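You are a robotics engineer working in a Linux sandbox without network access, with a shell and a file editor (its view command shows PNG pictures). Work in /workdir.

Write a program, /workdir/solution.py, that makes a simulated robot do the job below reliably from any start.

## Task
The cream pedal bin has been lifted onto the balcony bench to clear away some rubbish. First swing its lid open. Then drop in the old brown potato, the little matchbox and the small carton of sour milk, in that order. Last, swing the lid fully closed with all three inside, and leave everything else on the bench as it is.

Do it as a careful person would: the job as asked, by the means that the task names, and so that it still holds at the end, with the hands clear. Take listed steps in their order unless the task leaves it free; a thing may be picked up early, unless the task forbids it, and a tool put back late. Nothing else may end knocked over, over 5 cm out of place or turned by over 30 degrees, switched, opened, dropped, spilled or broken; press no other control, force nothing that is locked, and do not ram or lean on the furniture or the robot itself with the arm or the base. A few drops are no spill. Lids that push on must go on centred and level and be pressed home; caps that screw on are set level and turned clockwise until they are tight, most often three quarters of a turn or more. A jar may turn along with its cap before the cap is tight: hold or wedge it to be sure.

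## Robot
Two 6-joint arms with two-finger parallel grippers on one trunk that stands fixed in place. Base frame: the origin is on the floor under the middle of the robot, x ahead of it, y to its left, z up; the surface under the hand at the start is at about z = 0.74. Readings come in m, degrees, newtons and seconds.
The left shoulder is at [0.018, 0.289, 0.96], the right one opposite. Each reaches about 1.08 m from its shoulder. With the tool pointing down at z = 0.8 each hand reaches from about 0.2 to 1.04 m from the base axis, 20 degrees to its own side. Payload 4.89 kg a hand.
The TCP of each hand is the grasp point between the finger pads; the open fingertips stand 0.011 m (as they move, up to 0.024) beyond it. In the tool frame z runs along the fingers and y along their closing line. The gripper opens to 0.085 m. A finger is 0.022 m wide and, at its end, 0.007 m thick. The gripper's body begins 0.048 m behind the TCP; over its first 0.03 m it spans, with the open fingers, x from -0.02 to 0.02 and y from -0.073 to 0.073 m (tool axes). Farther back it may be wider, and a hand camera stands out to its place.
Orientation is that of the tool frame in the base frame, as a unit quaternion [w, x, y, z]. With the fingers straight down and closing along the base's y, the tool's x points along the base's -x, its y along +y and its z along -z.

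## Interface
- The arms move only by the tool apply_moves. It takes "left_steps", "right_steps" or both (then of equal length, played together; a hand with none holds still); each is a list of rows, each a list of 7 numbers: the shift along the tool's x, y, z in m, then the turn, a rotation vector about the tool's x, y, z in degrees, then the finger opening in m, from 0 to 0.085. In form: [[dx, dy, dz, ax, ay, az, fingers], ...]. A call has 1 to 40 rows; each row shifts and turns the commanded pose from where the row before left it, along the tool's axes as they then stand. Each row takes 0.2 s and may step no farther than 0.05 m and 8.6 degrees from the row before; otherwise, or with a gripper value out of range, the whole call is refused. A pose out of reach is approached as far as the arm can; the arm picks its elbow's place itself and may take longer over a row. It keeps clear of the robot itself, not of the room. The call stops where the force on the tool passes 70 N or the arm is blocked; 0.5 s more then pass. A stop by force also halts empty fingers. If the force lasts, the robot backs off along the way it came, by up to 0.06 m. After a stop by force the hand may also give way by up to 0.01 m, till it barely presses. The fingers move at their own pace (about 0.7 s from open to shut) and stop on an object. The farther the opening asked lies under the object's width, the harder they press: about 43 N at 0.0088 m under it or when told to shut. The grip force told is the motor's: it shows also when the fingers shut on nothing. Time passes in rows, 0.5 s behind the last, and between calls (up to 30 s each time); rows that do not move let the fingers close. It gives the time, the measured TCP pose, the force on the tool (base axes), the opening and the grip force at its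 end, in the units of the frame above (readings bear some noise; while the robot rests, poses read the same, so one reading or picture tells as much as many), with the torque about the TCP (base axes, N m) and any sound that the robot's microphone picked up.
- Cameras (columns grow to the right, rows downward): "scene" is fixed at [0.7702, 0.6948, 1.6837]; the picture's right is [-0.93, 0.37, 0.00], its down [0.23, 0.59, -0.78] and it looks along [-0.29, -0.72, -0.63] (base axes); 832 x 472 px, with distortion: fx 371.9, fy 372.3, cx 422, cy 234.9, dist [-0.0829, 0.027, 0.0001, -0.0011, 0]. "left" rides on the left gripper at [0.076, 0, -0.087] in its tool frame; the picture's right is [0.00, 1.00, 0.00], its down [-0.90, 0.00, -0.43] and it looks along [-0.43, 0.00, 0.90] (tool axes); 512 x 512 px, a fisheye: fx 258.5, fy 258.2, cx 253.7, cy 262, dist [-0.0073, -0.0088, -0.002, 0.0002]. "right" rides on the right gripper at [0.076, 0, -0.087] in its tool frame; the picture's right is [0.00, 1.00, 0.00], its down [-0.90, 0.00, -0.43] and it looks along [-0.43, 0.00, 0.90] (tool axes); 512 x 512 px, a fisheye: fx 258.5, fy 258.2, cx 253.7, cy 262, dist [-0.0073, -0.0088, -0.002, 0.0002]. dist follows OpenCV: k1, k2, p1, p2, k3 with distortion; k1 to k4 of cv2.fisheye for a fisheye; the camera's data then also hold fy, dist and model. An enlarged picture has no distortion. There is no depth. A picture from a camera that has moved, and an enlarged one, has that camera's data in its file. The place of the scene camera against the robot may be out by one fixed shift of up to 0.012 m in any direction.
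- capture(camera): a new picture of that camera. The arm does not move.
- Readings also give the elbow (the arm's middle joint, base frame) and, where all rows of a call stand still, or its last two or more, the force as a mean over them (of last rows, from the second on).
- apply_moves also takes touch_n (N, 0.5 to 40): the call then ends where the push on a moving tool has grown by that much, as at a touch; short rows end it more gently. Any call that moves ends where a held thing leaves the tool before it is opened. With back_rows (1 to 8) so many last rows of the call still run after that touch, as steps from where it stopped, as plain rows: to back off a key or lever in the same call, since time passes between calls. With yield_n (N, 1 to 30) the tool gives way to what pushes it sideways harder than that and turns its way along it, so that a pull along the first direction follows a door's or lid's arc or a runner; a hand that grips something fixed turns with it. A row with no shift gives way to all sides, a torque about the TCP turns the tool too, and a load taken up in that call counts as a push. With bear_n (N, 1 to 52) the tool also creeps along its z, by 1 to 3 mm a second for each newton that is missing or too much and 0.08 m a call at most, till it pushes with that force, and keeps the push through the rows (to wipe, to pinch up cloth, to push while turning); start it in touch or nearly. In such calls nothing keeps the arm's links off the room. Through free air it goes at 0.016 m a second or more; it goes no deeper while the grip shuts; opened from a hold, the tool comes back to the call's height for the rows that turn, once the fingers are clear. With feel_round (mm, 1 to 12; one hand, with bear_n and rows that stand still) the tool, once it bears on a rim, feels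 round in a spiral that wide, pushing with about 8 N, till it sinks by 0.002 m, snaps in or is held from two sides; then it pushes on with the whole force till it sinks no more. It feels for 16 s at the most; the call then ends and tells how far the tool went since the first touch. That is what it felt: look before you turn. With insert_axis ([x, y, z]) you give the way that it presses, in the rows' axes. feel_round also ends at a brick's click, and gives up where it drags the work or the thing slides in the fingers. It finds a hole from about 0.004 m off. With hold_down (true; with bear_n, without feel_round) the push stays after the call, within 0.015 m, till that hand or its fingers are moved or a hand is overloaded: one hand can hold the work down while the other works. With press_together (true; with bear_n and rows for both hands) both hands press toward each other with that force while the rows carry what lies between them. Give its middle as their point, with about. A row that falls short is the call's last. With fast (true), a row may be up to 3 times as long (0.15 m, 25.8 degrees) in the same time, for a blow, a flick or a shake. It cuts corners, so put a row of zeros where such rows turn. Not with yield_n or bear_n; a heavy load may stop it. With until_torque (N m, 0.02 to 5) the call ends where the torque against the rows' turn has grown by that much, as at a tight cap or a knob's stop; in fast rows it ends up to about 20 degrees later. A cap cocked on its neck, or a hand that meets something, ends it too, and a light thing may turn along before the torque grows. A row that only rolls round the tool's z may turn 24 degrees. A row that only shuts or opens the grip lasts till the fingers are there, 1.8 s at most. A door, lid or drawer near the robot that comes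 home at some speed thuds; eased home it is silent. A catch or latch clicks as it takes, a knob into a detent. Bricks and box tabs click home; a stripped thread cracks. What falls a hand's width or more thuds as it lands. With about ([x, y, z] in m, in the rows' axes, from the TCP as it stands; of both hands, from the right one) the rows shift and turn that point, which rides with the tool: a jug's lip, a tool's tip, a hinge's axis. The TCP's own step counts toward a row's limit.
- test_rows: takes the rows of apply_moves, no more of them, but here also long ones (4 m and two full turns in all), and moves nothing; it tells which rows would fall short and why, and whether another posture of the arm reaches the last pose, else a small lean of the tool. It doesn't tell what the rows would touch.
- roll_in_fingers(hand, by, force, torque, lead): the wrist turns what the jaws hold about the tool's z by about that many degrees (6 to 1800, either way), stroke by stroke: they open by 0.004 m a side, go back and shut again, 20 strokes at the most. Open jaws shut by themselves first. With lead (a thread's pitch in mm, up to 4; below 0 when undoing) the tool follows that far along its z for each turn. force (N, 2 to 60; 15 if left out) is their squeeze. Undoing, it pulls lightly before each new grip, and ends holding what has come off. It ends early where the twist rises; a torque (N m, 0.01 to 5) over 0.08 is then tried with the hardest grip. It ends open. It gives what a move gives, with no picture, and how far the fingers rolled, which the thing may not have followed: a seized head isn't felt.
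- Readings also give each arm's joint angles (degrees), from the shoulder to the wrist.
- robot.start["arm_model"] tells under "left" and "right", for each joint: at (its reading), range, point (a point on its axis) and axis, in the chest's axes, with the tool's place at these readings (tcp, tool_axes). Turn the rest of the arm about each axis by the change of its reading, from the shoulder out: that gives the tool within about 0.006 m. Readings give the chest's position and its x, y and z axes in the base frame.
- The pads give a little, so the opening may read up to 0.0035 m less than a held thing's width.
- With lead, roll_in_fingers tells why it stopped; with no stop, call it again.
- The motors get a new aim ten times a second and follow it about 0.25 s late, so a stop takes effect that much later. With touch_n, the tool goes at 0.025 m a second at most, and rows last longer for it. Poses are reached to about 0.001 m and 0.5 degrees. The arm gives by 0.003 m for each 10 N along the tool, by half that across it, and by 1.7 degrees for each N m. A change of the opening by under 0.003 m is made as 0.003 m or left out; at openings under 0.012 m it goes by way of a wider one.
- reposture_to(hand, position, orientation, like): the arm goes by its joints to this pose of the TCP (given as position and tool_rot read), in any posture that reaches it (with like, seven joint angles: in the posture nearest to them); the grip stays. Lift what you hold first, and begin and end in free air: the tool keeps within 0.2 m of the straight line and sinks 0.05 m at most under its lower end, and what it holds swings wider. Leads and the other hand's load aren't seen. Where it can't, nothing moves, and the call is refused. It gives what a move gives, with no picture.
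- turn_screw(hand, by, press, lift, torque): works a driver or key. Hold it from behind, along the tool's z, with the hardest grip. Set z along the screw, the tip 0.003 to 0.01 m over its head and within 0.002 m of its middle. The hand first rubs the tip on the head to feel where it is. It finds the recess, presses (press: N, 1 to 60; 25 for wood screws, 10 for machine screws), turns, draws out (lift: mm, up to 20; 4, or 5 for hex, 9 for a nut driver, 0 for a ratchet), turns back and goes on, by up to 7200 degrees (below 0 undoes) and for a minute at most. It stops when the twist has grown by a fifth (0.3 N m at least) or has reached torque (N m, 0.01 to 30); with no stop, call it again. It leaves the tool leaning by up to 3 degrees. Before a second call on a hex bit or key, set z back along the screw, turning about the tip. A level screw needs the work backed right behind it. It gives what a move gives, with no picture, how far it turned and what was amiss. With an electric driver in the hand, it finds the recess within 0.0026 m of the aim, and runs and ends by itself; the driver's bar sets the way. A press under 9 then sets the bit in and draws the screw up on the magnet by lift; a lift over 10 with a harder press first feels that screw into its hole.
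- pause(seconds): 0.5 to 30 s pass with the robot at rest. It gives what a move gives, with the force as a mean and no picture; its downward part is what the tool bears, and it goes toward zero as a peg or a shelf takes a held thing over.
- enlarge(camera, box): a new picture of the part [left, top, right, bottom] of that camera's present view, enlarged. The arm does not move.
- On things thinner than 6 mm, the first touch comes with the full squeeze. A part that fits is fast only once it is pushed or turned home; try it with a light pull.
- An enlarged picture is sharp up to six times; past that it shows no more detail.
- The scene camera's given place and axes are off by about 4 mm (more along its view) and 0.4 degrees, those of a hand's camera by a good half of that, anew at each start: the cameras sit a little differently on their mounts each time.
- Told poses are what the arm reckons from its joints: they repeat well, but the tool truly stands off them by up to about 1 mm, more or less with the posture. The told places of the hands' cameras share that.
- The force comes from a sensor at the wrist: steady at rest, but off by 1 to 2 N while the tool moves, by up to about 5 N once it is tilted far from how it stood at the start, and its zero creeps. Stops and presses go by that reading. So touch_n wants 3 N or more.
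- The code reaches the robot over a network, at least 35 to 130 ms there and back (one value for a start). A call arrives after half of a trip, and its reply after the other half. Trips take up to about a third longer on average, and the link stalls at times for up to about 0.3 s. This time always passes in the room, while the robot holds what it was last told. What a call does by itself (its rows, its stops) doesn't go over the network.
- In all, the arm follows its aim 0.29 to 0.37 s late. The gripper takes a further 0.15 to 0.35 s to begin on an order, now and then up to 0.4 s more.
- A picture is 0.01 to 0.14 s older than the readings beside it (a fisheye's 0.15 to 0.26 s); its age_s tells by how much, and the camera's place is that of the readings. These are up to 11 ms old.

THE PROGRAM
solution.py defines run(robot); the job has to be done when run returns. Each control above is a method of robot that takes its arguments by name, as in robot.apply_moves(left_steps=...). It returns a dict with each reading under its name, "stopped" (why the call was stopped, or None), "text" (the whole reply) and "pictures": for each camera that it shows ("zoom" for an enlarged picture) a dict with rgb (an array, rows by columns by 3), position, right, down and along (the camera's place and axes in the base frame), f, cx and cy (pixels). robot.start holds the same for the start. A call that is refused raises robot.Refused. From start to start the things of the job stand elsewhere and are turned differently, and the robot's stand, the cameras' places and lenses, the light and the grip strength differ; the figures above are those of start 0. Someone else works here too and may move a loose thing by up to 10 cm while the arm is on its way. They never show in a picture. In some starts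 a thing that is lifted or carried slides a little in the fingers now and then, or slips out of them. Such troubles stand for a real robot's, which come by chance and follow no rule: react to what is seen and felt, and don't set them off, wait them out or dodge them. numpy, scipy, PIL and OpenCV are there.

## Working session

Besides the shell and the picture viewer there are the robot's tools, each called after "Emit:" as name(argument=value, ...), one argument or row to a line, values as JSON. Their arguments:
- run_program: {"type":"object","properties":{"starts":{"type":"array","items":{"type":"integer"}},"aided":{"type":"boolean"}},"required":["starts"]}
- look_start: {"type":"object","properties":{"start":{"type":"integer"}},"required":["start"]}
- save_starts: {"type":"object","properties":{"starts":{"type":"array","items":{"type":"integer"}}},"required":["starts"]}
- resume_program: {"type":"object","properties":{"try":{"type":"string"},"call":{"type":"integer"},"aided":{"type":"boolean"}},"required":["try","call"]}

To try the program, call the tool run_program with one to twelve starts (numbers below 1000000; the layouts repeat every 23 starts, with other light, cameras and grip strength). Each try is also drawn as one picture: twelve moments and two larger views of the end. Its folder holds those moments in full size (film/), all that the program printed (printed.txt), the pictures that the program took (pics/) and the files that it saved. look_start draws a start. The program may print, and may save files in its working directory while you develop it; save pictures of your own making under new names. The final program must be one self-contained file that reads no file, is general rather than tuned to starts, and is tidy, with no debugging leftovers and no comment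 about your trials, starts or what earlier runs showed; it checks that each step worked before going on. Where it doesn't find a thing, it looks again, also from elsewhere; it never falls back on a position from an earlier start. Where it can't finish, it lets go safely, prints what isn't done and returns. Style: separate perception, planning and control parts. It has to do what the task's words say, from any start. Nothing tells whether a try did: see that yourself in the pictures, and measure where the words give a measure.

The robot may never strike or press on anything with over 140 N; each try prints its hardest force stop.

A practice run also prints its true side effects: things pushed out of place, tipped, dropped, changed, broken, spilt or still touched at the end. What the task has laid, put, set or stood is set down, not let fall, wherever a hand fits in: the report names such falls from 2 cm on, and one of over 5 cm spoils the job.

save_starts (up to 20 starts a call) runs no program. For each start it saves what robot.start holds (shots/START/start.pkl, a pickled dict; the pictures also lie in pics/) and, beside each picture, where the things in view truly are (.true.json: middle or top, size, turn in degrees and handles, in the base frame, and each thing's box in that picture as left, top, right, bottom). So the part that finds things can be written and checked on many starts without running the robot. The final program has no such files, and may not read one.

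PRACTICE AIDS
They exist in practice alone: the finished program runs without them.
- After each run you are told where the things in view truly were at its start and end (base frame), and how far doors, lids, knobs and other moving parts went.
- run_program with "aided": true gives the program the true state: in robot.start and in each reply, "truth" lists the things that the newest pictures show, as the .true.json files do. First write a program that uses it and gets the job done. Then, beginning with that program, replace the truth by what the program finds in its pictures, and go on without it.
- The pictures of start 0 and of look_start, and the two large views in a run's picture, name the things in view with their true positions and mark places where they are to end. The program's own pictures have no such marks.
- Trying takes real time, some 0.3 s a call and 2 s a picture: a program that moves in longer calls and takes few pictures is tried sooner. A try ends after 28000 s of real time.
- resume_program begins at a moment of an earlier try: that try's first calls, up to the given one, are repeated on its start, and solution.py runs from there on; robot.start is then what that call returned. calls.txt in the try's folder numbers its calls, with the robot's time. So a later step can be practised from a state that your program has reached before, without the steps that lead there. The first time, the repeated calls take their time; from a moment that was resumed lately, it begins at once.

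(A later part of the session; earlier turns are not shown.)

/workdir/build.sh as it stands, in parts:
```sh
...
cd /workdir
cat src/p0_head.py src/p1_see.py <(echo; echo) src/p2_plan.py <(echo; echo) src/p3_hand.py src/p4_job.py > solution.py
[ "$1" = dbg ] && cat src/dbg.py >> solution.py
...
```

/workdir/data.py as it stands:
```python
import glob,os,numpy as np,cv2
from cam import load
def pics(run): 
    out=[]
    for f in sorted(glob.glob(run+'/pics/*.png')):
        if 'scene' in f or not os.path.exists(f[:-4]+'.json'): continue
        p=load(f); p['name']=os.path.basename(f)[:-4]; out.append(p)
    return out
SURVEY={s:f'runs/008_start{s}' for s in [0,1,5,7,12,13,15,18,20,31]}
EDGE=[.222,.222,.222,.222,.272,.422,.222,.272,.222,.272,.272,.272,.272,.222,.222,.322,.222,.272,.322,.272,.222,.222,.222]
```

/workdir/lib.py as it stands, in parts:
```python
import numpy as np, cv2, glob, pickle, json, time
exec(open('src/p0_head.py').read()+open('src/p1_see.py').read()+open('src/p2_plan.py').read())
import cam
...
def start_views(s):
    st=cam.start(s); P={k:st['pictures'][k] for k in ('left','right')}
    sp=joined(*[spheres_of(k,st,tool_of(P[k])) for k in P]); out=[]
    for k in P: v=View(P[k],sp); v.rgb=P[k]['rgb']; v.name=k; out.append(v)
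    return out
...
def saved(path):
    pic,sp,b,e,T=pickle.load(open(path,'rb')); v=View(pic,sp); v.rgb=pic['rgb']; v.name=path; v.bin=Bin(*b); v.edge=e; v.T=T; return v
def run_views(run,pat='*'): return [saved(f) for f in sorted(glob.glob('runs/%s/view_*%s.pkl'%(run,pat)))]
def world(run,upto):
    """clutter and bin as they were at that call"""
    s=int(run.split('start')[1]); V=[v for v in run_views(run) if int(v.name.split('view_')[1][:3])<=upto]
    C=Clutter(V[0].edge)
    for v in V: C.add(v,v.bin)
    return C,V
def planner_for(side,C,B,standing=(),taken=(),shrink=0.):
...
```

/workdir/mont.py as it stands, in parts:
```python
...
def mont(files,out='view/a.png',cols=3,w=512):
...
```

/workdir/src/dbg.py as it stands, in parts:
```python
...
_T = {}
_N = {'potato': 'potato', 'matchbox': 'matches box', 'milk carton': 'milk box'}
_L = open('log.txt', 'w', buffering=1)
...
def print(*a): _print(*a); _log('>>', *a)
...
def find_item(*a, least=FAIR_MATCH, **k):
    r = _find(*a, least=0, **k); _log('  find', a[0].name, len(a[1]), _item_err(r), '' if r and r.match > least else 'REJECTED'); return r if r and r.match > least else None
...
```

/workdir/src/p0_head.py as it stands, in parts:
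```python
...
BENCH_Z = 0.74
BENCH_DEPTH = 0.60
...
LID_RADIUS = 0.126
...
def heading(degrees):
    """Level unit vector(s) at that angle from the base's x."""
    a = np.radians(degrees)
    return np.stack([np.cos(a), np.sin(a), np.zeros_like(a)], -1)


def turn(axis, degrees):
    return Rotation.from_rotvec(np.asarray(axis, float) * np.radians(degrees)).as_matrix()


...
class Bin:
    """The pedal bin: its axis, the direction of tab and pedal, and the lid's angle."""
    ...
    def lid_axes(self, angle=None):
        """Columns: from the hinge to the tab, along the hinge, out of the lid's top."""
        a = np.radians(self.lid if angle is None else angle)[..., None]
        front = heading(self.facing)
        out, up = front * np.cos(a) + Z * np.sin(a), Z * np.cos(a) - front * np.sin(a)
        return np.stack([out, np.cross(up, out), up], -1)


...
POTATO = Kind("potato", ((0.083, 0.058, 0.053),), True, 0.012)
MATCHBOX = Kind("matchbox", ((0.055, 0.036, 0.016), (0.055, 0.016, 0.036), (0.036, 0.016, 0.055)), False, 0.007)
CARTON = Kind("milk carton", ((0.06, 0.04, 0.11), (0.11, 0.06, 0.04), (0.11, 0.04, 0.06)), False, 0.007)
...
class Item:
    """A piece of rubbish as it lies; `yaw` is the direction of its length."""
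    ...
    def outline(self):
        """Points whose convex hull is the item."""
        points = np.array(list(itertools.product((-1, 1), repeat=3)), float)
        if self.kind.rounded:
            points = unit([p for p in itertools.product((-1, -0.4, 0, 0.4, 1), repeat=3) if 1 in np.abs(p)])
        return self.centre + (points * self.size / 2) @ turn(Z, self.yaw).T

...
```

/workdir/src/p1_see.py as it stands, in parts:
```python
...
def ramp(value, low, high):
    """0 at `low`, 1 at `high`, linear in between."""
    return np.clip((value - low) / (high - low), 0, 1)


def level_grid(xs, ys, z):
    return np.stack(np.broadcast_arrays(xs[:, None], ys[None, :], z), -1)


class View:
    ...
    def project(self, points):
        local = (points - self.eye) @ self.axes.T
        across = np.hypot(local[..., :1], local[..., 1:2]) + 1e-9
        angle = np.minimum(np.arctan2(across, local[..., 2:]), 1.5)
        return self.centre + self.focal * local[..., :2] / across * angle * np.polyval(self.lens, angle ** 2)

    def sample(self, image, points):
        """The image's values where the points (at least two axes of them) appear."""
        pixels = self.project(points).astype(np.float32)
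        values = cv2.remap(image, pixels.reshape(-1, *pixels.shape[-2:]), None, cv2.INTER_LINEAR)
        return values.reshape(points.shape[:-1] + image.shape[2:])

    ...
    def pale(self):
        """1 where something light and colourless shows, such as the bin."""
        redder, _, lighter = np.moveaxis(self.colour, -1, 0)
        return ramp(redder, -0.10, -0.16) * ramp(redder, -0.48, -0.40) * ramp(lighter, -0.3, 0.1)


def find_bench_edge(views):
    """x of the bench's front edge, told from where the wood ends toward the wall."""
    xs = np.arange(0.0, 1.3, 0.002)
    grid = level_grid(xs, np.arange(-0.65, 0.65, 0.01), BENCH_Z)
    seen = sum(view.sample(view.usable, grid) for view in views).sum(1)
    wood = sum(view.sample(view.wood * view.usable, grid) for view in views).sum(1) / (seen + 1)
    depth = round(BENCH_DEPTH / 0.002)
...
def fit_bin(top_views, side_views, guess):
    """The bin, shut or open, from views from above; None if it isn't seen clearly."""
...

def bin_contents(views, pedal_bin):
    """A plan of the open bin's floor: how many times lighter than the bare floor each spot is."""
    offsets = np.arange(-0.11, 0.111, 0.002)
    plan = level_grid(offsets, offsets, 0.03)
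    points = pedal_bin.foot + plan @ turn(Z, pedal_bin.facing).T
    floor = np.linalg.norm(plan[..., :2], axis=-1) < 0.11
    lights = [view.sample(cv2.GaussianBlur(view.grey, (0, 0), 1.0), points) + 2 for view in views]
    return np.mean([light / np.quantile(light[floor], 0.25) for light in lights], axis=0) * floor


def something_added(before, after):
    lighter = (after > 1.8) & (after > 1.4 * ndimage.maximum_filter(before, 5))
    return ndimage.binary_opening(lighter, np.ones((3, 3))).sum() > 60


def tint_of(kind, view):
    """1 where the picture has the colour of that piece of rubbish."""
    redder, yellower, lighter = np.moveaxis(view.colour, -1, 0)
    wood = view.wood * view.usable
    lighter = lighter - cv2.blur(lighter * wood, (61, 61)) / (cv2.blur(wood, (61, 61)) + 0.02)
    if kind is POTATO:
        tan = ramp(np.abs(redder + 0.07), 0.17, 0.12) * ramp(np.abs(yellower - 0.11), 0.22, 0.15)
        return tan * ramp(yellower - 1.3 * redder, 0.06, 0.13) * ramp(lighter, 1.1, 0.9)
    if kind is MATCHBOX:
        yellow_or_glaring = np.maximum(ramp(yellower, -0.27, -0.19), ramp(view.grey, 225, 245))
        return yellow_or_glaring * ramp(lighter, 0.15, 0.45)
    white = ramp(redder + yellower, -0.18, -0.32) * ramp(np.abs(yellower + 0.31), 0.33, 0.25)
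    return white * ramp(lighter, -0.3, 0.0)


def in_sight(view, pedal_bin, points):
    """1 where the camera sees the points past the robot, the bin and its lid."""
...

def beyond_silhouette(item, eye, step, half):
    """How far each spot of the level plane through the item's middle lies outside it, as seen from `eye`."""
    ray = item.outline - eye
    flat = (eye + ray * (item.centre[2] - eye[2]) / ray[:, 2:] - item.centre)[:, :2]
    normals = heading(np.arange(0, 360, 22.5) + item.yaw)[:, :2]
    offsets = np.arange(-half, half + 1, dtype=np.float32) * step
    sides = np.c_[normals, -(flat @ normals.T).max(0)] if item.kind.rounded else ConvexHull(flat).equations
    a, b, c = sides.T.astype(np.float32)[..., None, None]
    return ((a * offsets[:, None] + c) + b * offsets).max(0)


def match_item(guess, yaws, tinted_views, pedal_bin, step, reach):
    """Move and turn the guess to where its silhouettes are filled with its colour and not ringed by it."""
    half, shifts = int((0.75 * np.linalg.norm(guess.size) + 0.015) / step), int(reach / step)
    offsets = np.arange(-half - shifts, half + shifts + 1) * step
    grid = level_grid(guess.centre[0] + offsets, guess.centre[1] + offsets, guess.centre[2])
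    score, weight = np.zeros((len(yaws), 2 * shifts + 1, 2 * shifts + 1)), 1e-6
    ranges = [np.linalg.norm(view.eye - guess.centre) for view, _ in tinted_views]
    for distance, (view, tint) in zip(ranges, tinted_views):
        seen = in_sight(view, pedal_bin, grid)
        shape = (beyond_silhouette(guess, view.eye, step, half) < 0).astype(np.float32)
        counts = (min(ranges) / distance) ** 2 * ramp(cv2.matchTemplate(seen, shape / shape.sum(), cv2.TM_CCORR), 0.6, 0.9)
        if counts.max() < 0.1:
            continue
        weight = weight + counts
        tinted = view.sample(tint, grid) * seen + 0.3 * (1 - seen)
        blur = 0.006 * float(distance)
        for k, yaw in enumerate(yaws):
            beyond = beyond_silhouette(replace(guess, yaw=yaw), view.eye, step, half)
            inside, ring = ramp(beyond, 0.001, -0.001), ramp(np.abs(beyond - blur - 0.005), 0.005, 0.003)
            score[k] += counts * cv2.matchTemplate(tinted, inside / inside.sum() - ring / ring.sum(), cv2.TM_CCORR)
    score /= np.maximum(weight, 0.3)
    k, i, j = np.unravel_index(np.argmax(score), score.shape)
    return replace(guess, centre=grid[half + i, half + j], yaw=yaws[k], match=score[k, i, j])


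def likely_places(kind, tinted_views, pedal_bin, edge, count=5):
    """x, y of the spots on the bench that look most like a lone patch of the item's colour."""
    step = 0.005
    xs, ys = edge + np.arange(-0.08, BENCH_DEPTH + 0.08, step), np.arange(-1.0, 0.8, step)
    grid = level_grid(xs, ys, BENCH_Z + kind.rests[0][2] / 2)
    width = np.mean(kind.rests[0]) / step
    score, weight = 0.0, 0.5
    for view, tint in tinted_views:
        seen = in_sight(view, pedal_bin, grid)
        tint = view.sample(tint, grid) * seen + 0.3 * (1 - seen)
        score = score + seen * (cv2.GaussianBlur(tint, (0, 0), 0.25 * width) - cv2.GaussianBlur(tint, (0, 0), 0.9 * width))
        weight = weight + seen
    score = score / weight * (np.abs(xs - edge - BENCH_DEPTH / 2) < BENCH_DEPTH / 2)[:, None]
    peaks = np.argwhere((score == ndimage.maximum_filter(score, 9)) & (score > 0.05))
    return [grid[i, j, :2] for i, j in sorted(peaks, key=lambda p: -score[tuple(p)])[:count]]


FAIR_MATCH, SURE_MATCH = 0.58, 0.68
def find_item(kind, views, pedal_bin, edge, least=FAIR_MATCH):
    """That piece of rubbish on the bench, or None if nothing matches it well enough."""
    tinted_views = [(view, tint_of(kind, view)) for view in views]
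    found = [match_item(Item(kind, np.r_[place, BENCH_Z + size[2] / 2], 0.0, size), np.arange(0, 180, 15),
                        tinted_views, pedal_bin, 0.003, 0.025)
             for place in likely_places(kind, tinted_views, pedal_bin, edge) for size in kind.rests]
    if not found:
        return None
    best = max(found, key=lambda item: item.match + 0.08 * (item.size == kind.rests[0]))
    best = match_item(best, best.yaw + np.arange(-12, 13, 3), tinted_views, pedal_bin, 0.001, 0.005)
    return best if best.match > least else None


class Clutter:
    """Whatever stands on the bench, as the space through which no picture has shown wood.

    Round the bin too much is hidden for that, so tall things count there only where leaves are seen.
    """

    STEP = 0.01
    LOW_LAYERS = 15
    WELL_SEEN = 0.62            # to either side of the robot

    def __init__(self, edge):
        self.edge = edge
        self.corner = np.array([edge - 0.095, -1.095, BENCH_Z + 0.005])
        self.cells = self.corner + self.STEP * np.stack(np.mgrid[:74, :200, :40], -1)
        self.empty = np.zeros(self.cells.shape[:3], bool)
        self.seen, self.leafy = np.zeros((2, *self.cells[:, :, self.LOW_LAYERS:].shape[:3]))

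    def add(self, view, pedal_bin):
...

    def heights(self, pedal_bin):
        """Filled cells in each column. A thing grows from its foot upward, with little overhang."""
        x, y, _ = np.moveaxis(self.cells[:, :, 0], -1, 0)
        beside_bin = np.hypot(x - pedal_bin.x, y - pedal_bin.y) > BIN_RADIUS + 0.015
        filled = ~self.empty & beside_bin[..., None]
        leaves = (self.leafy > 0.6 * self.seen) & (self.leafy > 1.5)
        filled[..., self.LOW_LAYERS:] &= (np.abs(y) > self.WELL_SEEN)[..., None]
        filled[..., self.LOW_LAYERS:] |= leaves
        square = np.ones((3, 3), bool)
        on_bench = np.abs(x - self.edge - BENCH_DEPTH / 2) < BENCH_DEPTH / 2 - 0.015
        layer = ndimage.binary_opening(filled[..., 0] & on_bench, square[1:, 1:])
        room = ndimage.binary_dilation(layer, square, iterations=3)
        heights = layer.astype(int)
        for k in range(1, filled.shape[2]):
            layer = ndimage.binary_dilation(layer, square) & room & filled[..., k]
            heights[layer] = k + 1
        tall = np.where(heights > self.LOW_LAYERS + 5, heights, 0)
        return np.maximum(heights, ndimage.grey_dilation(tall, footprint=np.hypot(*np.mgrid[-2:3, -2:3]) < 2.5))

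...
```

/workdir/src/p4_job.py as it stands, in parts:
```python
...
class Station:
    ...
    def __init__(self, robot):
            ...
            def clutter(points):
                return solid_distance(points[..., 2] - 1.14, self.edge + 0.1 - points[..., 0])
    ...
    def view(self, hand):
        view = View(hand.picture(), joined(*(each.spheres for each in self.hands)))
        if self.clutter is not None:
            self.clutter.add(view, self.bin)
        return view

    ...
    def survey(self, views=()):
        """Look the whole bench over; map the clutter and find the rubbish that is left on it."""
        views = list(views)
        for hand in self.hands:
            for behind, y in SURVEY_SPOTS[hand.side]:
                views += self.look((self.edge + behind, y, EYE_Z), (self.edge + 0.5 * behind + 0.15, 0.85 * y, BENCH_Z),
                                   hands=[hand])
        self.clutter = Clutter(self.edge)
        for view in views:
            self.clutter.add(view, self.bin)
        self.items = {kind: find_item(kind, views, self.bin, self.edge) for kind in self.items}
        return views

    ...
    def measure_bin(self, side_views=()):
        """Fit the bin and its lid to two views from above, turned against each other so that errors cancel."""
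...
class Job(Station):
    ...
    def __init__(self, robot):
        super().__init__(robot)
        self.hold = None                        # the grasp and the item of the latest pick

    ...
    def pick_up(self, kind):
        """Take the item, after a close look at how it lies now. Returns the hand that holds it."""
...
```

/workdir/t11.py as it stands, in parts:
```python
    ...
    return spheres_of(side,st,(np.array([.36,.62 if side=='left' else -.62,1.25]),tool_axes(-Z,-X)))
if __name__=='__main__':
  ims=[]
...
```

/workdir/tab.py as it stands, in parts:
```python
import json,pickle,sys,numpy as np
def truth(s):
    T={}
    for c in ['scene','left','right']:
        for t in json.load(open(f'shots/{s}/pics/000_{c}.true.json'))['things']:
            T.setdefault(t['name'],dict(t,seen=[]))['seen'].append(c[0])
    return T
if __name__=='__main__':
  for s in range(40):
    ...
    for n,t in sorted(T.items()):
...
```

View /workdir/view/a.png

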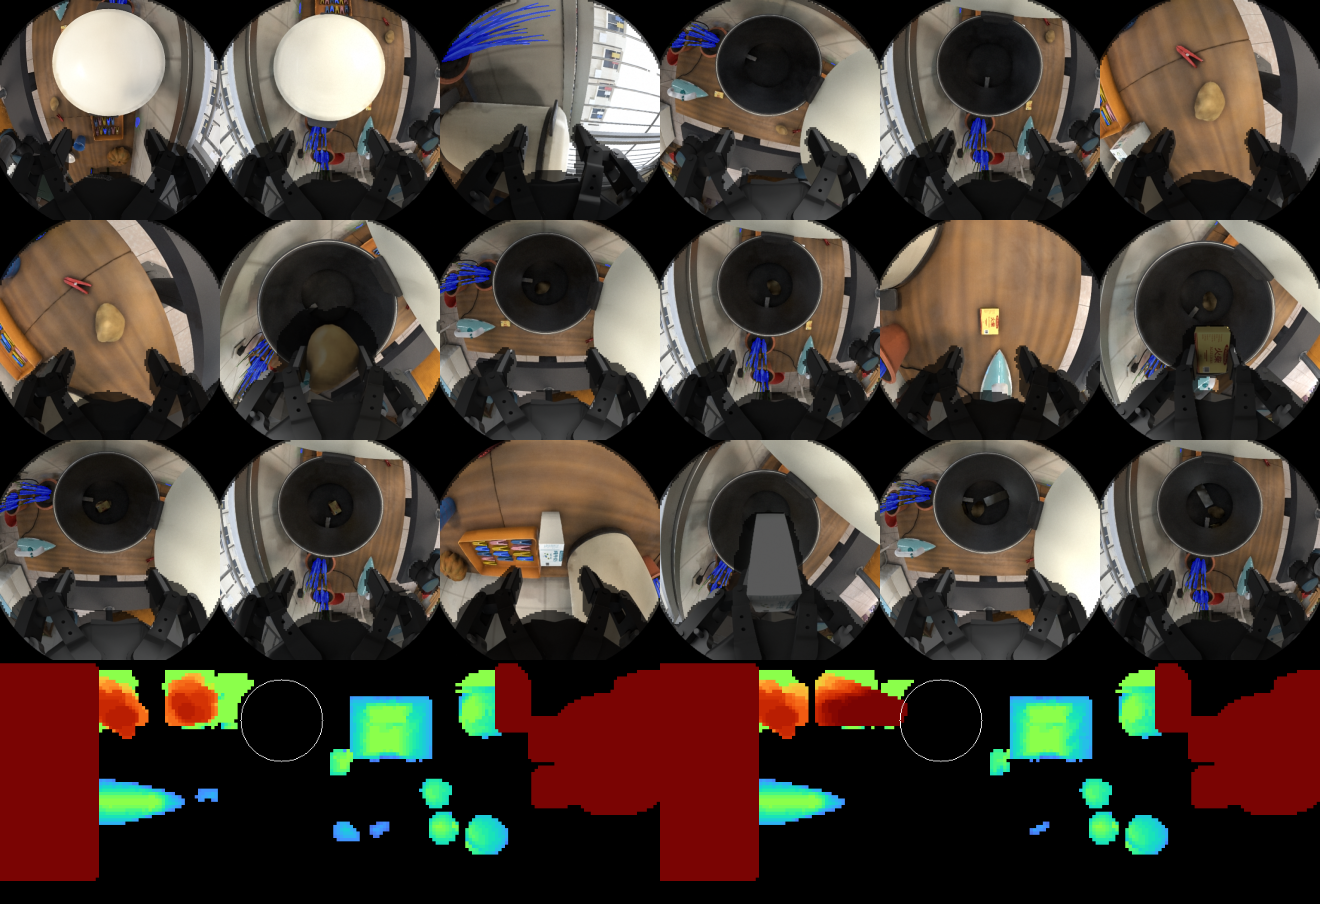

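```bash
cd /workdir && cat > t16.py <<'E'
from lib import *
import sys
N={POTATO:'potato',MATCHBOX:'matches box',CARTON:'milk box'}
def target(v):
    """the item that the camera looks at"""
    best=None
    for k,n in N.items():
        t=v.T.get(n)
        if t and t['centre'][2]<.8 and np.hypot(t['centre'][0]-v.bin.x,t['centre'][1]-v.bin.y)>.125:
            d=np.linalg.norm(np.array(t['centre'])-v.eye-.2*v.axes[2])
            if best is None or d<best[0]: best=(d,k,t)
    return best[1:]
def crop(v,im,c,r=80):
    p=v.project(np.array(c)); return cv2.getRectSubPix(im,(2*r,2*r),(float(p[0]),float(p[1])))
if __name__=='__main__':
    ims=[]
    for f in sorted(glob.glob('runs/01[1-9]*/view_*pick_up.pkl')):
        v=saved(f); k,t=target(v)
        if k.name[:4]!=sys.argv[1]: continue
        if 'start9' in f and int(f.split('view_')[1][:3])>80: continue
        it=find_item(k,[v],v.bin,v.edge,least=0)
        a=crop(v,v.rgb[...,::-1].copy(),t['centre']); b=cv2.cvtColor(crop(v,np.uint8(tint_of(k,v)*255),t['centre']),cv2.COLOR_GRAY2BGR)
        cv2.putText(b,'%.2f %d'%(it.match,1e3*np.linalg.norm(it.centre-t['centre'])),(2,14),0,.5,(0,0,255),1); ims.append(np.vstack([a,b]))
    mont(ims,cols=8,w=160)
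E
python3 t16.py milk
```

```text
(no output)
```

View /workdir/view/a.png

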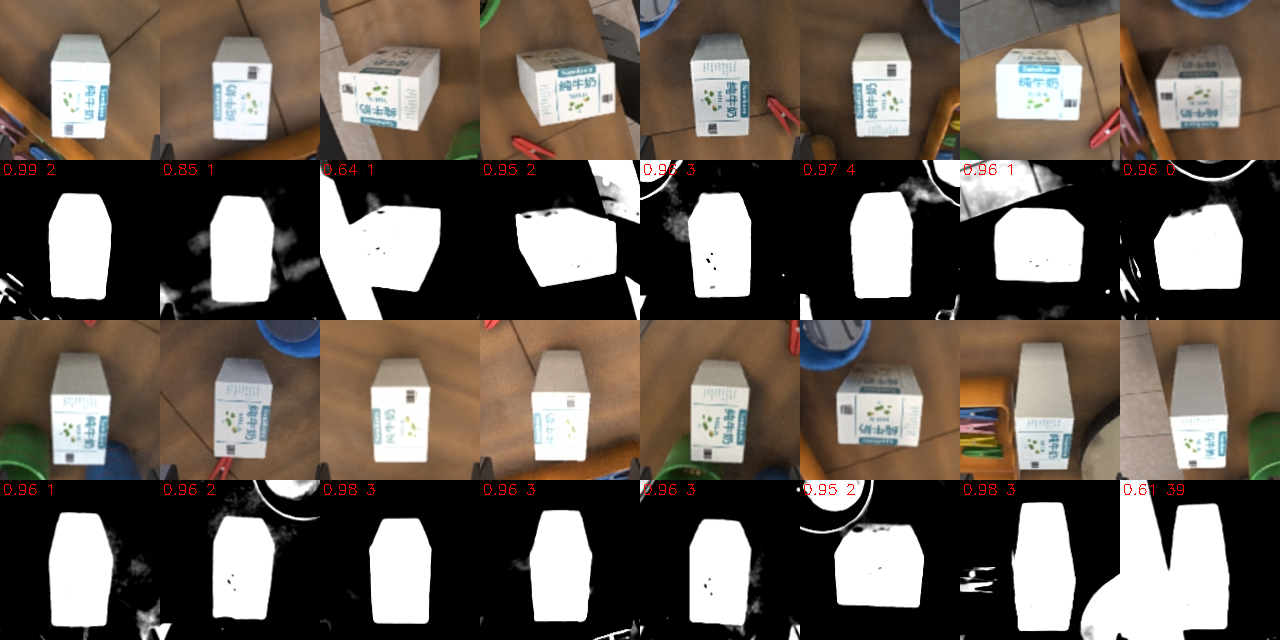

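```bash
cd /workdir && python3 - <<'E'
s=open('src/p1_see.py').read()
def rep(a,b):
    global s
    assert a in s,a
    s=s.replace(a,b)
rep('''def beyond_silhouette(''','''def over_bench(view, points, edge):
    """Where the camera's rays through the points meet the bench's plane, and whether that is on the bench."""
    ray = points - view.eye
    hits = view.eye + ray * (BENCH_Z - view.eye[2]) / np.minimum(ray[..., 2:], -1e-3)
    return hits, np.abs(hits[..., 0] - edge - BENCH_DEPTH / 2) < BENCH_DEPTH / 2 - 0.01


def tint_evidence(view, tint, points, pedal_bin, edge):
    """Whether the points are seen, and how much their tint says for being inside an item and for ringing it.

    Against the floor, the wall or the bin, which are pale themselves, a tint says little.
    """
    seen = in_sight(view, pedal_bin, points)
    hits, on_bench = over_bench(view, points, edge)
    telling = on_bench * in_sight(view, pedal_bin, hits)
    tinted = view.sample(tint, points) * seen + 0.3 * (1 - seen)
    return seen, *(np.minimum(tinted, most + telling).astype(np.float32) for most in (0.75, 0.3))


def beyond_silhouette(''')
rep("def match_item(guess, yaws, tinted_views, pedal_bin, step, reach):","def match_item(guess, yaws, tinted_views, pedal_bin, edge, step, reach):")
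rep('''        seen = in_sight(view, pedal_bin, grid)
        shape =''','''        seen, filling, ringing = tint_evidence(view, tint, grid, pedal_bin, edge)
        shape =''')
rep('''        tinted = view.sample(tint, grid) * seen + 0.3 * (1 - seen)
        blur''','''        blur''')
rep('''            score[k] += counts * cv2.matchTemplate(tinted, inside / inside.sum() - ring / ring.sum(), cv2.TM_CCORR)
''','''            score[k] += counts * (cv2.matchTemplate(filling, inside / inside.sum(), cv2.TM_CCORR)
                                  - cv2.matchTemplate(ringing, ring / ring.sum(), cv2.TM_CCORR))
''')
rep('''        seen = in_sight(view, pedal_bin, grid)
        tint = view.sample(tint, grid) * seen + 0.3 * (1 - seen)
        score = score + seen * (cv2.GaussianBlur(tint, (0, 0), 0.25 * width) - cv2.GaussianBlur(tint, (0, 0), 0.9 * width))
''','''        seen, filling, ringing = tint_evidence(view, tint, grid, pedal_bin, edge)
        score = score + seen * (cv2.GaussianBlur(filling, (0, 0), 0.25 * width) - cv2.GaussianBlur(ringing, (0, 0), 0.9 * width))
''')
rep("tinted_views, pedal_bin, 0.003, 0.025)","tinted_views, pedal_bin, edge, 0.003, 0.025)")
rep("tinted_views, pedal_bin, 0.001, 0.005)","tinted_views, pedal_bin, edge, 0.001, 0.005)")
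old=s[s.index("    def __init__(self, edge):\n        self.edge = edge"):s.index("    def heights(")]
new='''    def __init__(self, views, pedal_bin, edge):
        self.edge = edge
        self.corner = np.array([edge - 0.095, -1.095, BENCH_Z + 0.005])
        self.cells = self.corner + self.STEP * np.stack(np.mgrid[:74, :200, :40], -1)
        self.empty = np.zeros(self.cells.shape[:3], bool)
        high = self.cells[:, :, self.LOW_LAYERS:]
        seen = leafy = 0.0
        for view in views:
            self.carve(view)
            sight = in_sight(view, pedal_bin, high)
            seen, leafy = seen + sight, leafy + sight * view.sample(view.foliage, high)
        self.leaves = (leafy > 0.6 * seen) & (leafy > 1.5)

    def carve(self, view):
        wood = cv2.erode((cv2.medianBlur(view.wood, 3) > 0.5) * view.usable, np.ones((3, 3)))
        self.empty |= (view.sample(wood, self.cells) > 0.9) & over_bench(view, self.cells, self.edge)[1]

'''
s=s.replace(old,new)
rep('''        leaves = (self.leafy > 0.6 * self.seen) & (self.leafy > 1.5)
''','')
rep("|= leaves","|= self.leaves")
rep('''        return ramp(redder, -0.10, -0.16) * ramp(redder, -0.48, -0.40) * ramp(lighter, -0.3, 0.1)
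''','''        return ramp(redder, -0.10, -0.16) * ramp(redder, -0.48, -0.40) * ramp(lighter, -0.3, 0.1)

    @cached_property
    def foliage(self):
        """1 on and between green leaves."""
        redder, yellower, lighter = np.moveaxis(self.colour, -1, 0)
        leaf = ((redder < -0.36) & (yellower > -0.15) & (lighter < 0.6)).astype(np.float32)
        return cv2.dilate(cv2.morphologyEx(leaf, cv2.MORPH_CLOSE, np.ones((9, 9))), np.ones((5, 5)))
''')
open('src/p1_see.py','w').write(s)
s=open('src/p4_job.py').read()
rep("self.clutter.add(view, self.bin)\n        return view","self.clutter.carve(view)\n        return view")
rep('''        self.clutter = Clutter(self.edge)
        for view in views:
            self.clutter.add(view, self.bin)
''','''        self.clutter = Clutter(views, self.bin, self.edge)
''')
open('src/p4_job.py','w').write(s)
s=open('lib.py').read()
rep('''    C=Clutter(V[0].edge)
    for v in V: C.add(v,v.bin)
''','''    C=Clutter(start_views(s)+V[:7],V[0].bin,V[0].edge)
    for v in V[7:]: C.carve(v)
''')
open('lib.py','w').write(s)
E
cat > t17.py <<'E'
# single-view true and false scores
from t16 import *
from multiprocessing import Pool
def one(f):
    v=saved(f); out=[]; k0=target(v)[0] if 'pick_up' in f else None
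    for k,n in N.items():
        t=v.T.get(n)
        tv=[(v,tint_of(k,v))]
        for place in likely_places(k,tv,v.bin,v.edge):
            c=[match_item(Item(k,np.r_[place,BENCH_Z+size[2]/2],0.,size),np.arange(0,180,15),tv,v.bin,v.edge,.003,.025) for size in k.rests]
            b=max(c,key=lambda it:it.match+.08*(it.size==k.rests[0]))
            if b.match<.4: continue
            b=match_item(b,b.yaw+np.arange(-12,13,3),tv,v.bin,v.edge,.001,.005)
            near=[m for m in N.values() if m in v.T and np.linalg.norm((b.centre-v.T[m]['centre'])[:2])<.05]
            out.append((k.name,k is k0,near[0] if near else None,float(b.match),float(np.linalg.norm(b.centre-t['centre'])) if t else 9,f,b.centre.round(3).tolist(),b.size==k.rests[0],float(np.linalg.norm(b.centre-v.eye))))
    return out
if __name__=='__main__':
    F=sorted(glob.glob('runs/01[1-9]*/view_*pick_up.pkl')+glob.glob('runs/0[2-9]*/view_*pick_up.pkl'))
    R=sum(Pool(6).map(one,F),[]); pickle.dump(R,open('/tmp/r17.pkl','wb'))
    for k,n in N.items():
        best={}
        for r in R:
            if r[0]==k.name and r[1] and r[2]==n and r[3]>best.get(r[5],(0,0,0,0))[3]: best[r[5]]=r
        T=sorted(best.values(),key=lambda r:r[3])
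        print(k.name,'true',len(T),[(round(r[3],2),round(1e3*r[4]),r[5][5:25]) for r in T[:4]],'maxerr',max(round(1e3*r[4]) for r in T))
        Fa=sorted([r for r in R if r[0]==k.name and r[2] is None],key=lambda r:-r[3])
        print('   false',[(round(r[3],2),r[6][:2],r[7],round(r[8],2),r[5][5:25]) for r in Fa[:5]])
        Fa=sorted([r for r in R if r[0]==k.name and r[2] not in (None,n)],key=lambda r:-r[3])
        print('   other item',[(round(r[3],2),r[2]) for r in Fa[:4]])
E
nproc; time OMP_NUM_THREADS=1 python3 t17.py
```

```text
2
potato true 20 [(0.82, 4, '012_start10/view_040'), (0.83, 11, '012_start1/view_041_'), (0.83, 8, '012_start7/view_036_'), (0.83, 2, '012_start12/view_036')] maxerr 11
   false []
   other item [(0.43, 'matches box'), (0.43, 'matches box'), (0.43, 'matches box'), (0.42, 'matches box')]
matchbox true 19 [(0.69, 4, '012_start0/view_062_'), (0.72, 3, '011_start6/view_054_'), (0.73, 4, '012_start0/view_060_'), (0.73, 3, '012_start5/view_057_')] maxerr 6
   false [(0.73, [0.485, 0.689], True, 0.4, '012_start3/view_070_'), (0.71, [0.524, -0.152], True, 0.32, '012_start3/view_087_'), (0.68, [0.385, -0.486], False, 0.41, '012_start9/view_163_'), (0.68, [0.312, -0.473], True, 0.36, '011_start6/view_071_'), (0.66, [0.432, -0.099], True, 0.31, '012_start14/view_076')]
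   other item [(0.69, 'potato'), (0.68, 'potato'), (0.68, 'potato'), (0.68, 'milk box')]
milk carton true 16 [(0.65, 41, '012_start9/view_199_'), (0.82, 1, '011_start6/view_071_'), (0.85, 1, '011_start4/view_071_'), (0.95, 2, '012_start7/view_072_')] maxerr 41
   false [(0.84, [0.627, -0.123], False, 0.31, '012_start8/view_074_'), (0.81, [0.566, -0.191], False, 0.45, '012_start3/view_037_'), (0.79, [0.441, 0.443], True, 0.24, '012_start0/view_051_'), (0.78, [0.33, -0.512], False, 0.29, '011_start6/view_089_'), (0.77, [0.311, -0.364], False, 0.31, '012_start9/view_108_')]
   other item []
real	0m46.641s
user	1m29.700s
sys	0m1.509s
```

```bash
cd /workdir && sed -i 's/r=80/r=80 if sys.argv[1]=="milk" else 50/; s/a=crop(v,v.rgb\[...,::-1\].copy(),t\[.centre.\])/a=crop(v,v.rgb[...,::-1].copy(),t["centre"])/' t16.py && sed -i 's/def crop(v,im,c,r=80 if sys.argv\[1\]=="milk" else 50):/def crop(v,im,c,r=None):\n    r=r or (80 if sys.argv[1]=="milk" else 50)/' t16.py && sed -i 's/cols=8,w=160/cols=10,w=130/' t16.py && python3 t16.py matc
```

```text
(no output)
```

View /workdir/view/a.png

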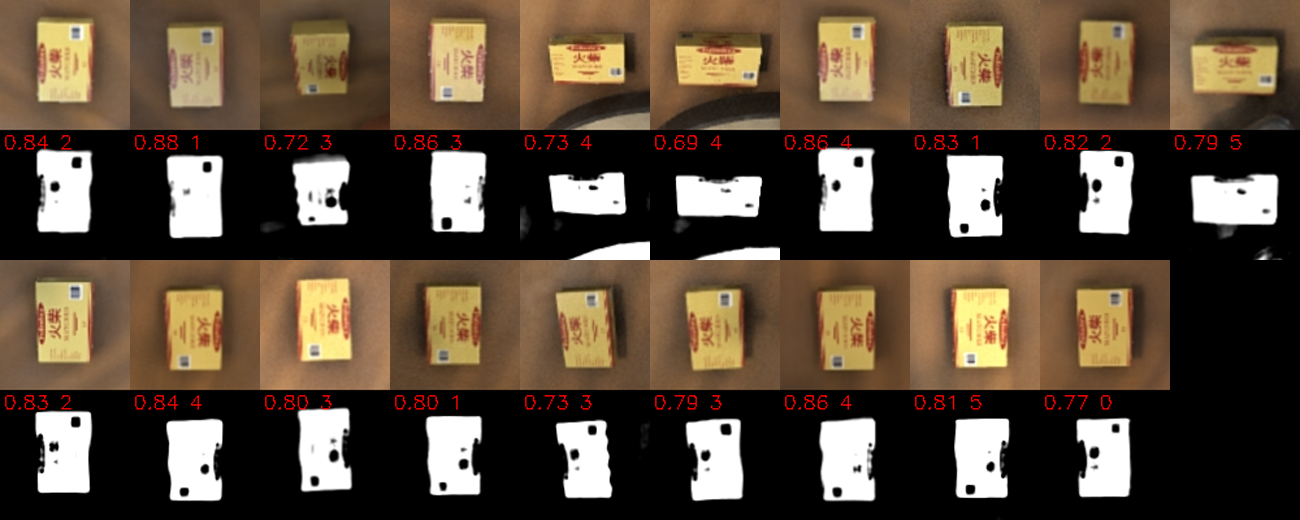

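```bash
cd /workdir && python3 - <<'E'
s=open('src/p1_see.py').read()
def rep(a,b):
    global s
    assert a in s,a
    s=s.replace(a,b)
old=s[s.index("def beyond_silhouette("):s.index("def match_item(")]
new='''def beyond_silhouette(item, points, eye, step, half):
    """How far each spot of the level plane through the item's middle lies outside the points, as seen from `eye`."""
    ray = points - eye
    flat = (eye + ray * (item.centre[2] - eye[2]) / ray[:, 2:] - item.centre)[:, :2]
    normals = heading(np.arange(0, 360, 22.5) + item.yaw)[:, :2]
    offsets = np.arange(-half, half + 1, dtype=np.float32) * step
    sides = np.c_[normals, -(flat @ normals.T).max(0)] if item.kind.rounded else ConvexHull(flat).equations
    a, b, c = sides.T.astype(np.float32)[..., None, None]
    return ((a * offsets[:, None] + c) + b * offsets).max(0)


def silhouette(item, eye, step, half):
    """Masks in that plane: where the item should show its colour, and a ring round it."""
    beyond = beyond_silhouette(item, item.outline, eye, step, half)
    blur = 0.006 * float(np.linalg.norm(eye - item.centre))
    inside, ring = ramp(beyond, 0.001, -0.001), ramp(np.abs(beyond - blur - 0.005), 0.005, 0.003)
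    if item.kind is MATCHBOX:                   # its two strikers are dark
        normal = turn(Z, item.yaw)[:, item.size.index(MATCHBOX.rests[0][1])]
        height = (eye - item.centre) @ normal
        if abs(height) > MATCHBOX.rests[0][1] / 2 + 0.005:
            striker = item.outline[(item.outline - item.centre) @ normal * height > 0]
            inside = inside * np.maximum(ramp(beyond_silhouette(item, striker, eye, step, half), -0.001, 0.001), 0.1)
    return inside / inside.sum(), ring / ring.sum()


'''
s=s.replace(old,new)
old=s[s.index("def match_item("):s.index("def likely_places(")]
new='''def match_item(guess, yaws, tinted_views, pedal_bin, edge, step, reach):
    """Move and turn the guess to where its silhouettes are filled with its colour and not ringed by it."""
    half, shifts = int((0.75 * np.linalg.norm(guess.size) + 0.015) / step), int(reach / step)
    offsets = np.arange(-half - shifts, half + shifts + 1) * step
    grid = level_grid(guess.centre[0] + offsets, guess.centre[1] + offsets, guess.centre[2])
    score, weight = np.zeros((len(yaws), 2 * shifts + 1, 2 * shifts + 1)), 1e-6
    ranges = [np.linalg.norm(view.eye - guess.centre) for view, _ in tinted_views]
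    for distance, (view, tint) in zip(ranges, tinted_views):
        seen, filling, ringing = tint_evidence(view, tint, grid, pedal_bin, edge)
        share_seen = cv2.matchTemplate(seen, silhouette(guess, view.eye, step, half)[0], cv2.TM_CCORR)
        counts = (min(ranges) / distance) ** 2 * ramp(share_seen, 0.6, 0.9)
        if counts.max() < 0.1:
            continue
        weight = weight + counts
        for k, yaw in enumerate(yaws):
            inside, ring = silhouette(replace(guess, yaw=yaw), view.eye, step, half)
            score[k] += counts * (cv2.matchTemplate(filling, inside, cv2.TM_CCORR)
                                  - cv2.matchTemplate(ringing, ring, cv2.TM_CCORR))
    score /= np.maximum(weight, 0.3)
    k, i, j = np.unravel_index(np.argmax(score), score.shape)
    return replace(guess, centre=grid[half + i, half + j], yaw=yaws[k], match=score[k, i, j])


'''
s=s.replace(old,new)
rep('''        return yellow_or_glaring * ramp(lighter, 0.15, 0.45)
''','''        label = yellow_or_glaring * ramp(lighter, 0.15, 0.45)
        return cv2.morphologyEx(label, cv2.MORPH_CLOSE, np.ones((7, 7)))        # with its print
''')
rep('''class Clutter:''','''def follow_item(item, view, pedal_bin, edge, reach=0.13):
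    """The item in a close view: still lying the same side up, within `reach` of where it was. None if it isn't."""
    tinted_views = [(view, tint_of(item.kind, view))]
    near = match_item(item, item.yaw + np.arange(-12, 13, 3), tinted_views, pedal_bin, edge, 0.001, 0.012)
    if near.match > SURE_MATCH:
        return near
    rough = match_item(item, np.arange(0, 180, 10), tinted_views, pedal_bin, edge, 0.003, reach)
    moved = match_item(rough, rough.yaw + np.arange(-9, 10, 3), tinted_views, pedal_bin, edge, 0.001, 0.005)
    best = max(near, moved, key=lambda found: found.match)
    return best if best.match > FAIR_MATCH else None


class Clutter:''')
old=s[s.index("def bin_contents("):s.index("def something_added(")]
new='''def bin_contents(views, pedal_bin):
    """A plan of the open bin's floor: how many times lighter and yellower than the bare floor each spot is."""
    offsets = np.arange(-0.11, 0.111, 0.002)
    plan = level_grid(offsets, offsets, 0.03)
    points = pedal_bin.foot + plan @ turn(Z, pedal_bin.facing).T
    floor = np.linalg.norm(plan[..., :2], axis=-1) < 0.11
    plans = [view.sample(cv2.GaussianBlur(view.colour @ np.float32([2, 1, 1]), (0, 0), 1.0), points) for view in views]
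    return np.exp(np.mean([each - np.quantile(each[floor], 0.25) for each in plans], axis=0)) * floor


'''
s=s.replace(old,new)
open('src/p1_see.py','w').write(s)
E
cat > t18.py <<'E'
from t16 import *
R={k:[] for k in N}; Fa={k:[] for k in N}
t0=time.time()
for f in sorted(glob.glob('runs/01[1-9]*/view_*pick_up.pkl')):
    v=saved(f); k,t=target(v)
    it=Item(k,np.array(t['centre'])+(.004,-.003,0),t['yaw']-(12 if k.rounded else -3),k.rests[0])
    r=follow_item(it,v,v.bin,v.edge); R[k].append((round(float(r.match),2) if r else 0,round(1e3*np.linalg.norm(r.centre-t['centre'])) if r else -1,f[5:25]))
    for a in (0,120,240):
        r=follow_item(replace(it,centre=it.centre+.04*heading(a)),v,v.bin,v.edge)
        if not r or np.linalg.norm(r.centre-t['centre'])>.012: print('moved',k.name,f[5:25],a,r and (r.match,r.centre-t['centre']))
    for o in N:
        if o is not k:
            r=follow_item(Item(o,np.r_[it.centre[:2],BENCH_Z+o.rests[0][2]/2],0,o.rests[0]),v,v.bin,v.edge)
            if r and not (N[o] in v.T and np.linalg.norm(r.centre-v.T[N[o]]['centre'])<.03): Fa[o].append((round(float(r.match),2),k.name[:4] if np.linalg.norm((r.centre-it.centre)[:2])<.05 else r.centre.round(2).tolist()))
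for k in N: print(k.name,sorted(R[k])[:4],'maxerr',max(r[1] for r in R[k]),'\n  false',sorted(Fa[k],key=lambda r:-r[0])[:6])
print(time.time()-t0)
E
python3 t18.py
cat > t19.py <<'E'
from lib import *
import sys
for run in sorted(glob.glob('runs/%s'%sys.argv[1])):
    V=run_views(run[5:],'measure_bin'); out=[]; prev=None
    for a,b in zip(V[::2],V[1::2]):
        l=b.T['pedal bin lid']['now']
        if l<5: continue
        B=fit_bin([a,b],[],a.bin)
        c=bin_contents([a,b],B or a.bin)
        n=lambda p,c: int(ndimage.binary_opening((c>1.8)&(c>1.4*ndimage.maximum_filter(p,5)),np.ones((3,3))).sum())
        out.append('%.2f'%SC[-1]+('' if prev is None else ' +%d/-%d'%(n(prev,c),n(c,prev)))); prev=c
        c1,c2=(bin_contents([v],B or a.bin) for v in (a,b)); out[-1]+='(%d)'%max(n(c1,c2),n(c2,c1))
    print(run[5:],' | '.join(out))
E
sed -i 's/^from lib import \*$/from lib import *\nimport lib\nSC=[]\nexec(open("src\/p1_see.py").read().split("def find_open_lid")[1].split("def fit_bin")[0].join(["def find_open_lid",""]).replace("    return Bin(x, y, facing, min","    SC.append(score)\\n    return Bin(x, y, facing, min"),lib.__dict__); lib.SC=SC/' t19.py; python3 t19.py '01[12]*'
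```

```text
moved milk carton 011_start2/view_069_ 0 (np.float64(0.5891747543387345), array([-0.011, -0.008,  0.   ]))
moved milk carton 012_start10/view_077 0 None
moved milk carton 012_start3/view_087_ 0 (np.float64(0.7149357798914907), array([-0.014,  0.007,  0.   ]))
potato [(0.81, 10, '012_start1/view_041_'), (0.82, 4, '012_start10/view_040'), (0.83, 2, '012_start12/view_036'), (0.83, 8, '012_start7/view_036_')] maxerr 10 
  false []
matchbox [(0.76, 4, '011_start6/view_054_'), (0.81, 1, '012_start9/view_056_'), (0.81, 3, '012_start5/view_057_'), (0.83, 3, '012_start5/view_059_')] maxerr 6 
  false [(0.73, 'milk'), (0.72, 'milk'), (0.71, [0.52, -0.15, 0.75]), (0.7, 'pota'), (0.69, 'pota'), (0.69, 'pota')]
milk carton [(0.82, 1, '011_start6/view_071_'), (0.86, 0, '012_start9/view_144_'), (0.86, 0, '012_start9/view_199_'), (0.86, 1, '012_start9/view_090_')] maxerr 6 
  false [(0.67, [0.43, 0.37, 0.8]), (0.58, [0.45, 0.31, 0.8])]
76.24625205993652
011_start2 0.61(0) | 0.63 +971/-0(17) | 0.63 +487/-0(46) | 0.64 +2069/-631(402)
011_start3 
011_start4 0.70(0) | 0.70 +1008/-0(0) | 0.69 +306/-0(0) | 0.66 +1624/-721(0)
011_start6 0.78(0) | 0.75 +1040/-0(144) | 0.79 +689/-0(100) | 0.79 +739/-0(27)
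012_start0 0.83(0) | 0.80 +936/-0(120) | 0.81 +576/-0(231) | 0.71 +1590/-504(427)
012_start1 0.79(9) | 0.78 +744/-0(153) | 0.42 +667/-87(218) | 0.39 +1246/-940(135) | 0.73 +110/-0(205)
012_start10 0.79(0) | 0.75 +1027/-0(137) | 0.79 +259/-20(248) | 0.80 +1812/-134(100)
012_start11 0.58(0) | 0.59 +975/-0(268) | 0.58 +204/-0(43)
012_start12 0.62(0) | 0.62 +984/-0(85) | 0.68 +453/-0(280) | 0.63 +1886/-695(322)
012_start13 0.90(0) | 0.87 +1066/-0(0) | 0.88 +641/-0(0) | 0.87 +1137/-81(0)
012_start14 0.62(0) | 0.62 +1109/-0(0) | 0.62 +622/-0(0) | 0.62 +1092/-234(0)
012_start3 0.79(0) | 0.81 +978/-0(0) | 0.81 +602/-0(0) | 0.83 +1654/-464(0)
012_start5 0.66(68) | 0.67 +1019/-0(170) | 0.67 +471/-0(175) | 0.60 +1711/-561(253)
012_start7 0.86(0) | 0.86 +915/-0(97) | 0.51 +681/-0(438) | 0.82 +1145/-618(568)
012_start8 0.70(0) | 0.69 +948/-0(122) | 0.69 +518/-0(0) | 0.69 +1335/-601(512) | 0.69 +25/-0(214) | 0.69 +0/-0(288) | 0.68 +0/-48(213) | 0.70 +0/-0(160) | 0.69 +0/-0(193)
012_start9 0.64(0) | 0.69 +920/-0(23) | 0.69 +365/-0(49)
```

```bash
cd /workdir && python3 - <<'E'
import sys; sys.path.insert(0,'.')
from lib import *
rows=[]
for f in sorted(glob.glob('runs/01[12]*/view_*measure_bin.pkl')):
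    v=saved(f); l=v.T['pedal bin lid']['now']; t=v.T['pedal bin']
    B=Bin(*t['centre'][:2],t['yaw']-90,l)
    if l<5: continue
    P=B.hinge+(LID_RADIUS*X+(LID_RADIUS-.01)*heading(np.arange(0,360,4.))-.002*Z)@B.lid_axes().T
    c=v.sample(v.colour,P[None])[0]; u=v.sample(v.usable,P[None])[0]>.5
    rows.append((*np.median(c[u],0),u.mean(),*v.wood_colour,f[5:25]))
A=np.array([r[:7] for r in rows]); print(np.quantile(A,[0,.02,.5,.98,1],axis=0).round(2))
for r in sorted(rows)[:6]: print(np.round(r[:7],2),r[7])
E
```

```text
[[-0.29 -0.32  0.09  0.28  0.18  0.26  2.66]
 [-0.28 -0.32  0.16  0.29  0.18  0.26  3.81]
 [-0.24 -0.24  0.61  0.38  0.27  0.33  4.45]
 [-0.19 -0.16  1.41  0.64  0.34  0.44  4.78]
 [-0.18 -0.15  2.57  0.71  0.35  0.46  4.86]]
[-0.29 -0.32  1.36  0.34  0.33  0.43  3.91] 012_start7/view_085_
[-0.29 -0.32  1.39  0.37  0.35  0.46  3.78] 012_start7/view_031_
[-0.28 -0.32  1.38  0.39  0.35  0.45  3.86] 012_start7/view_033_
[-0.28 -0.32  1.35  0.34  0.33  0.42  4.03] 012_start7/view_050_
[-0.28 -0.31  1.34  0.39  0.35  0.44  3.9 ] 012_start7/view_088_
[-0.26 -0.26  0.64  0.6   0.31  0.38  4.76] 012_start3/view_100_
```

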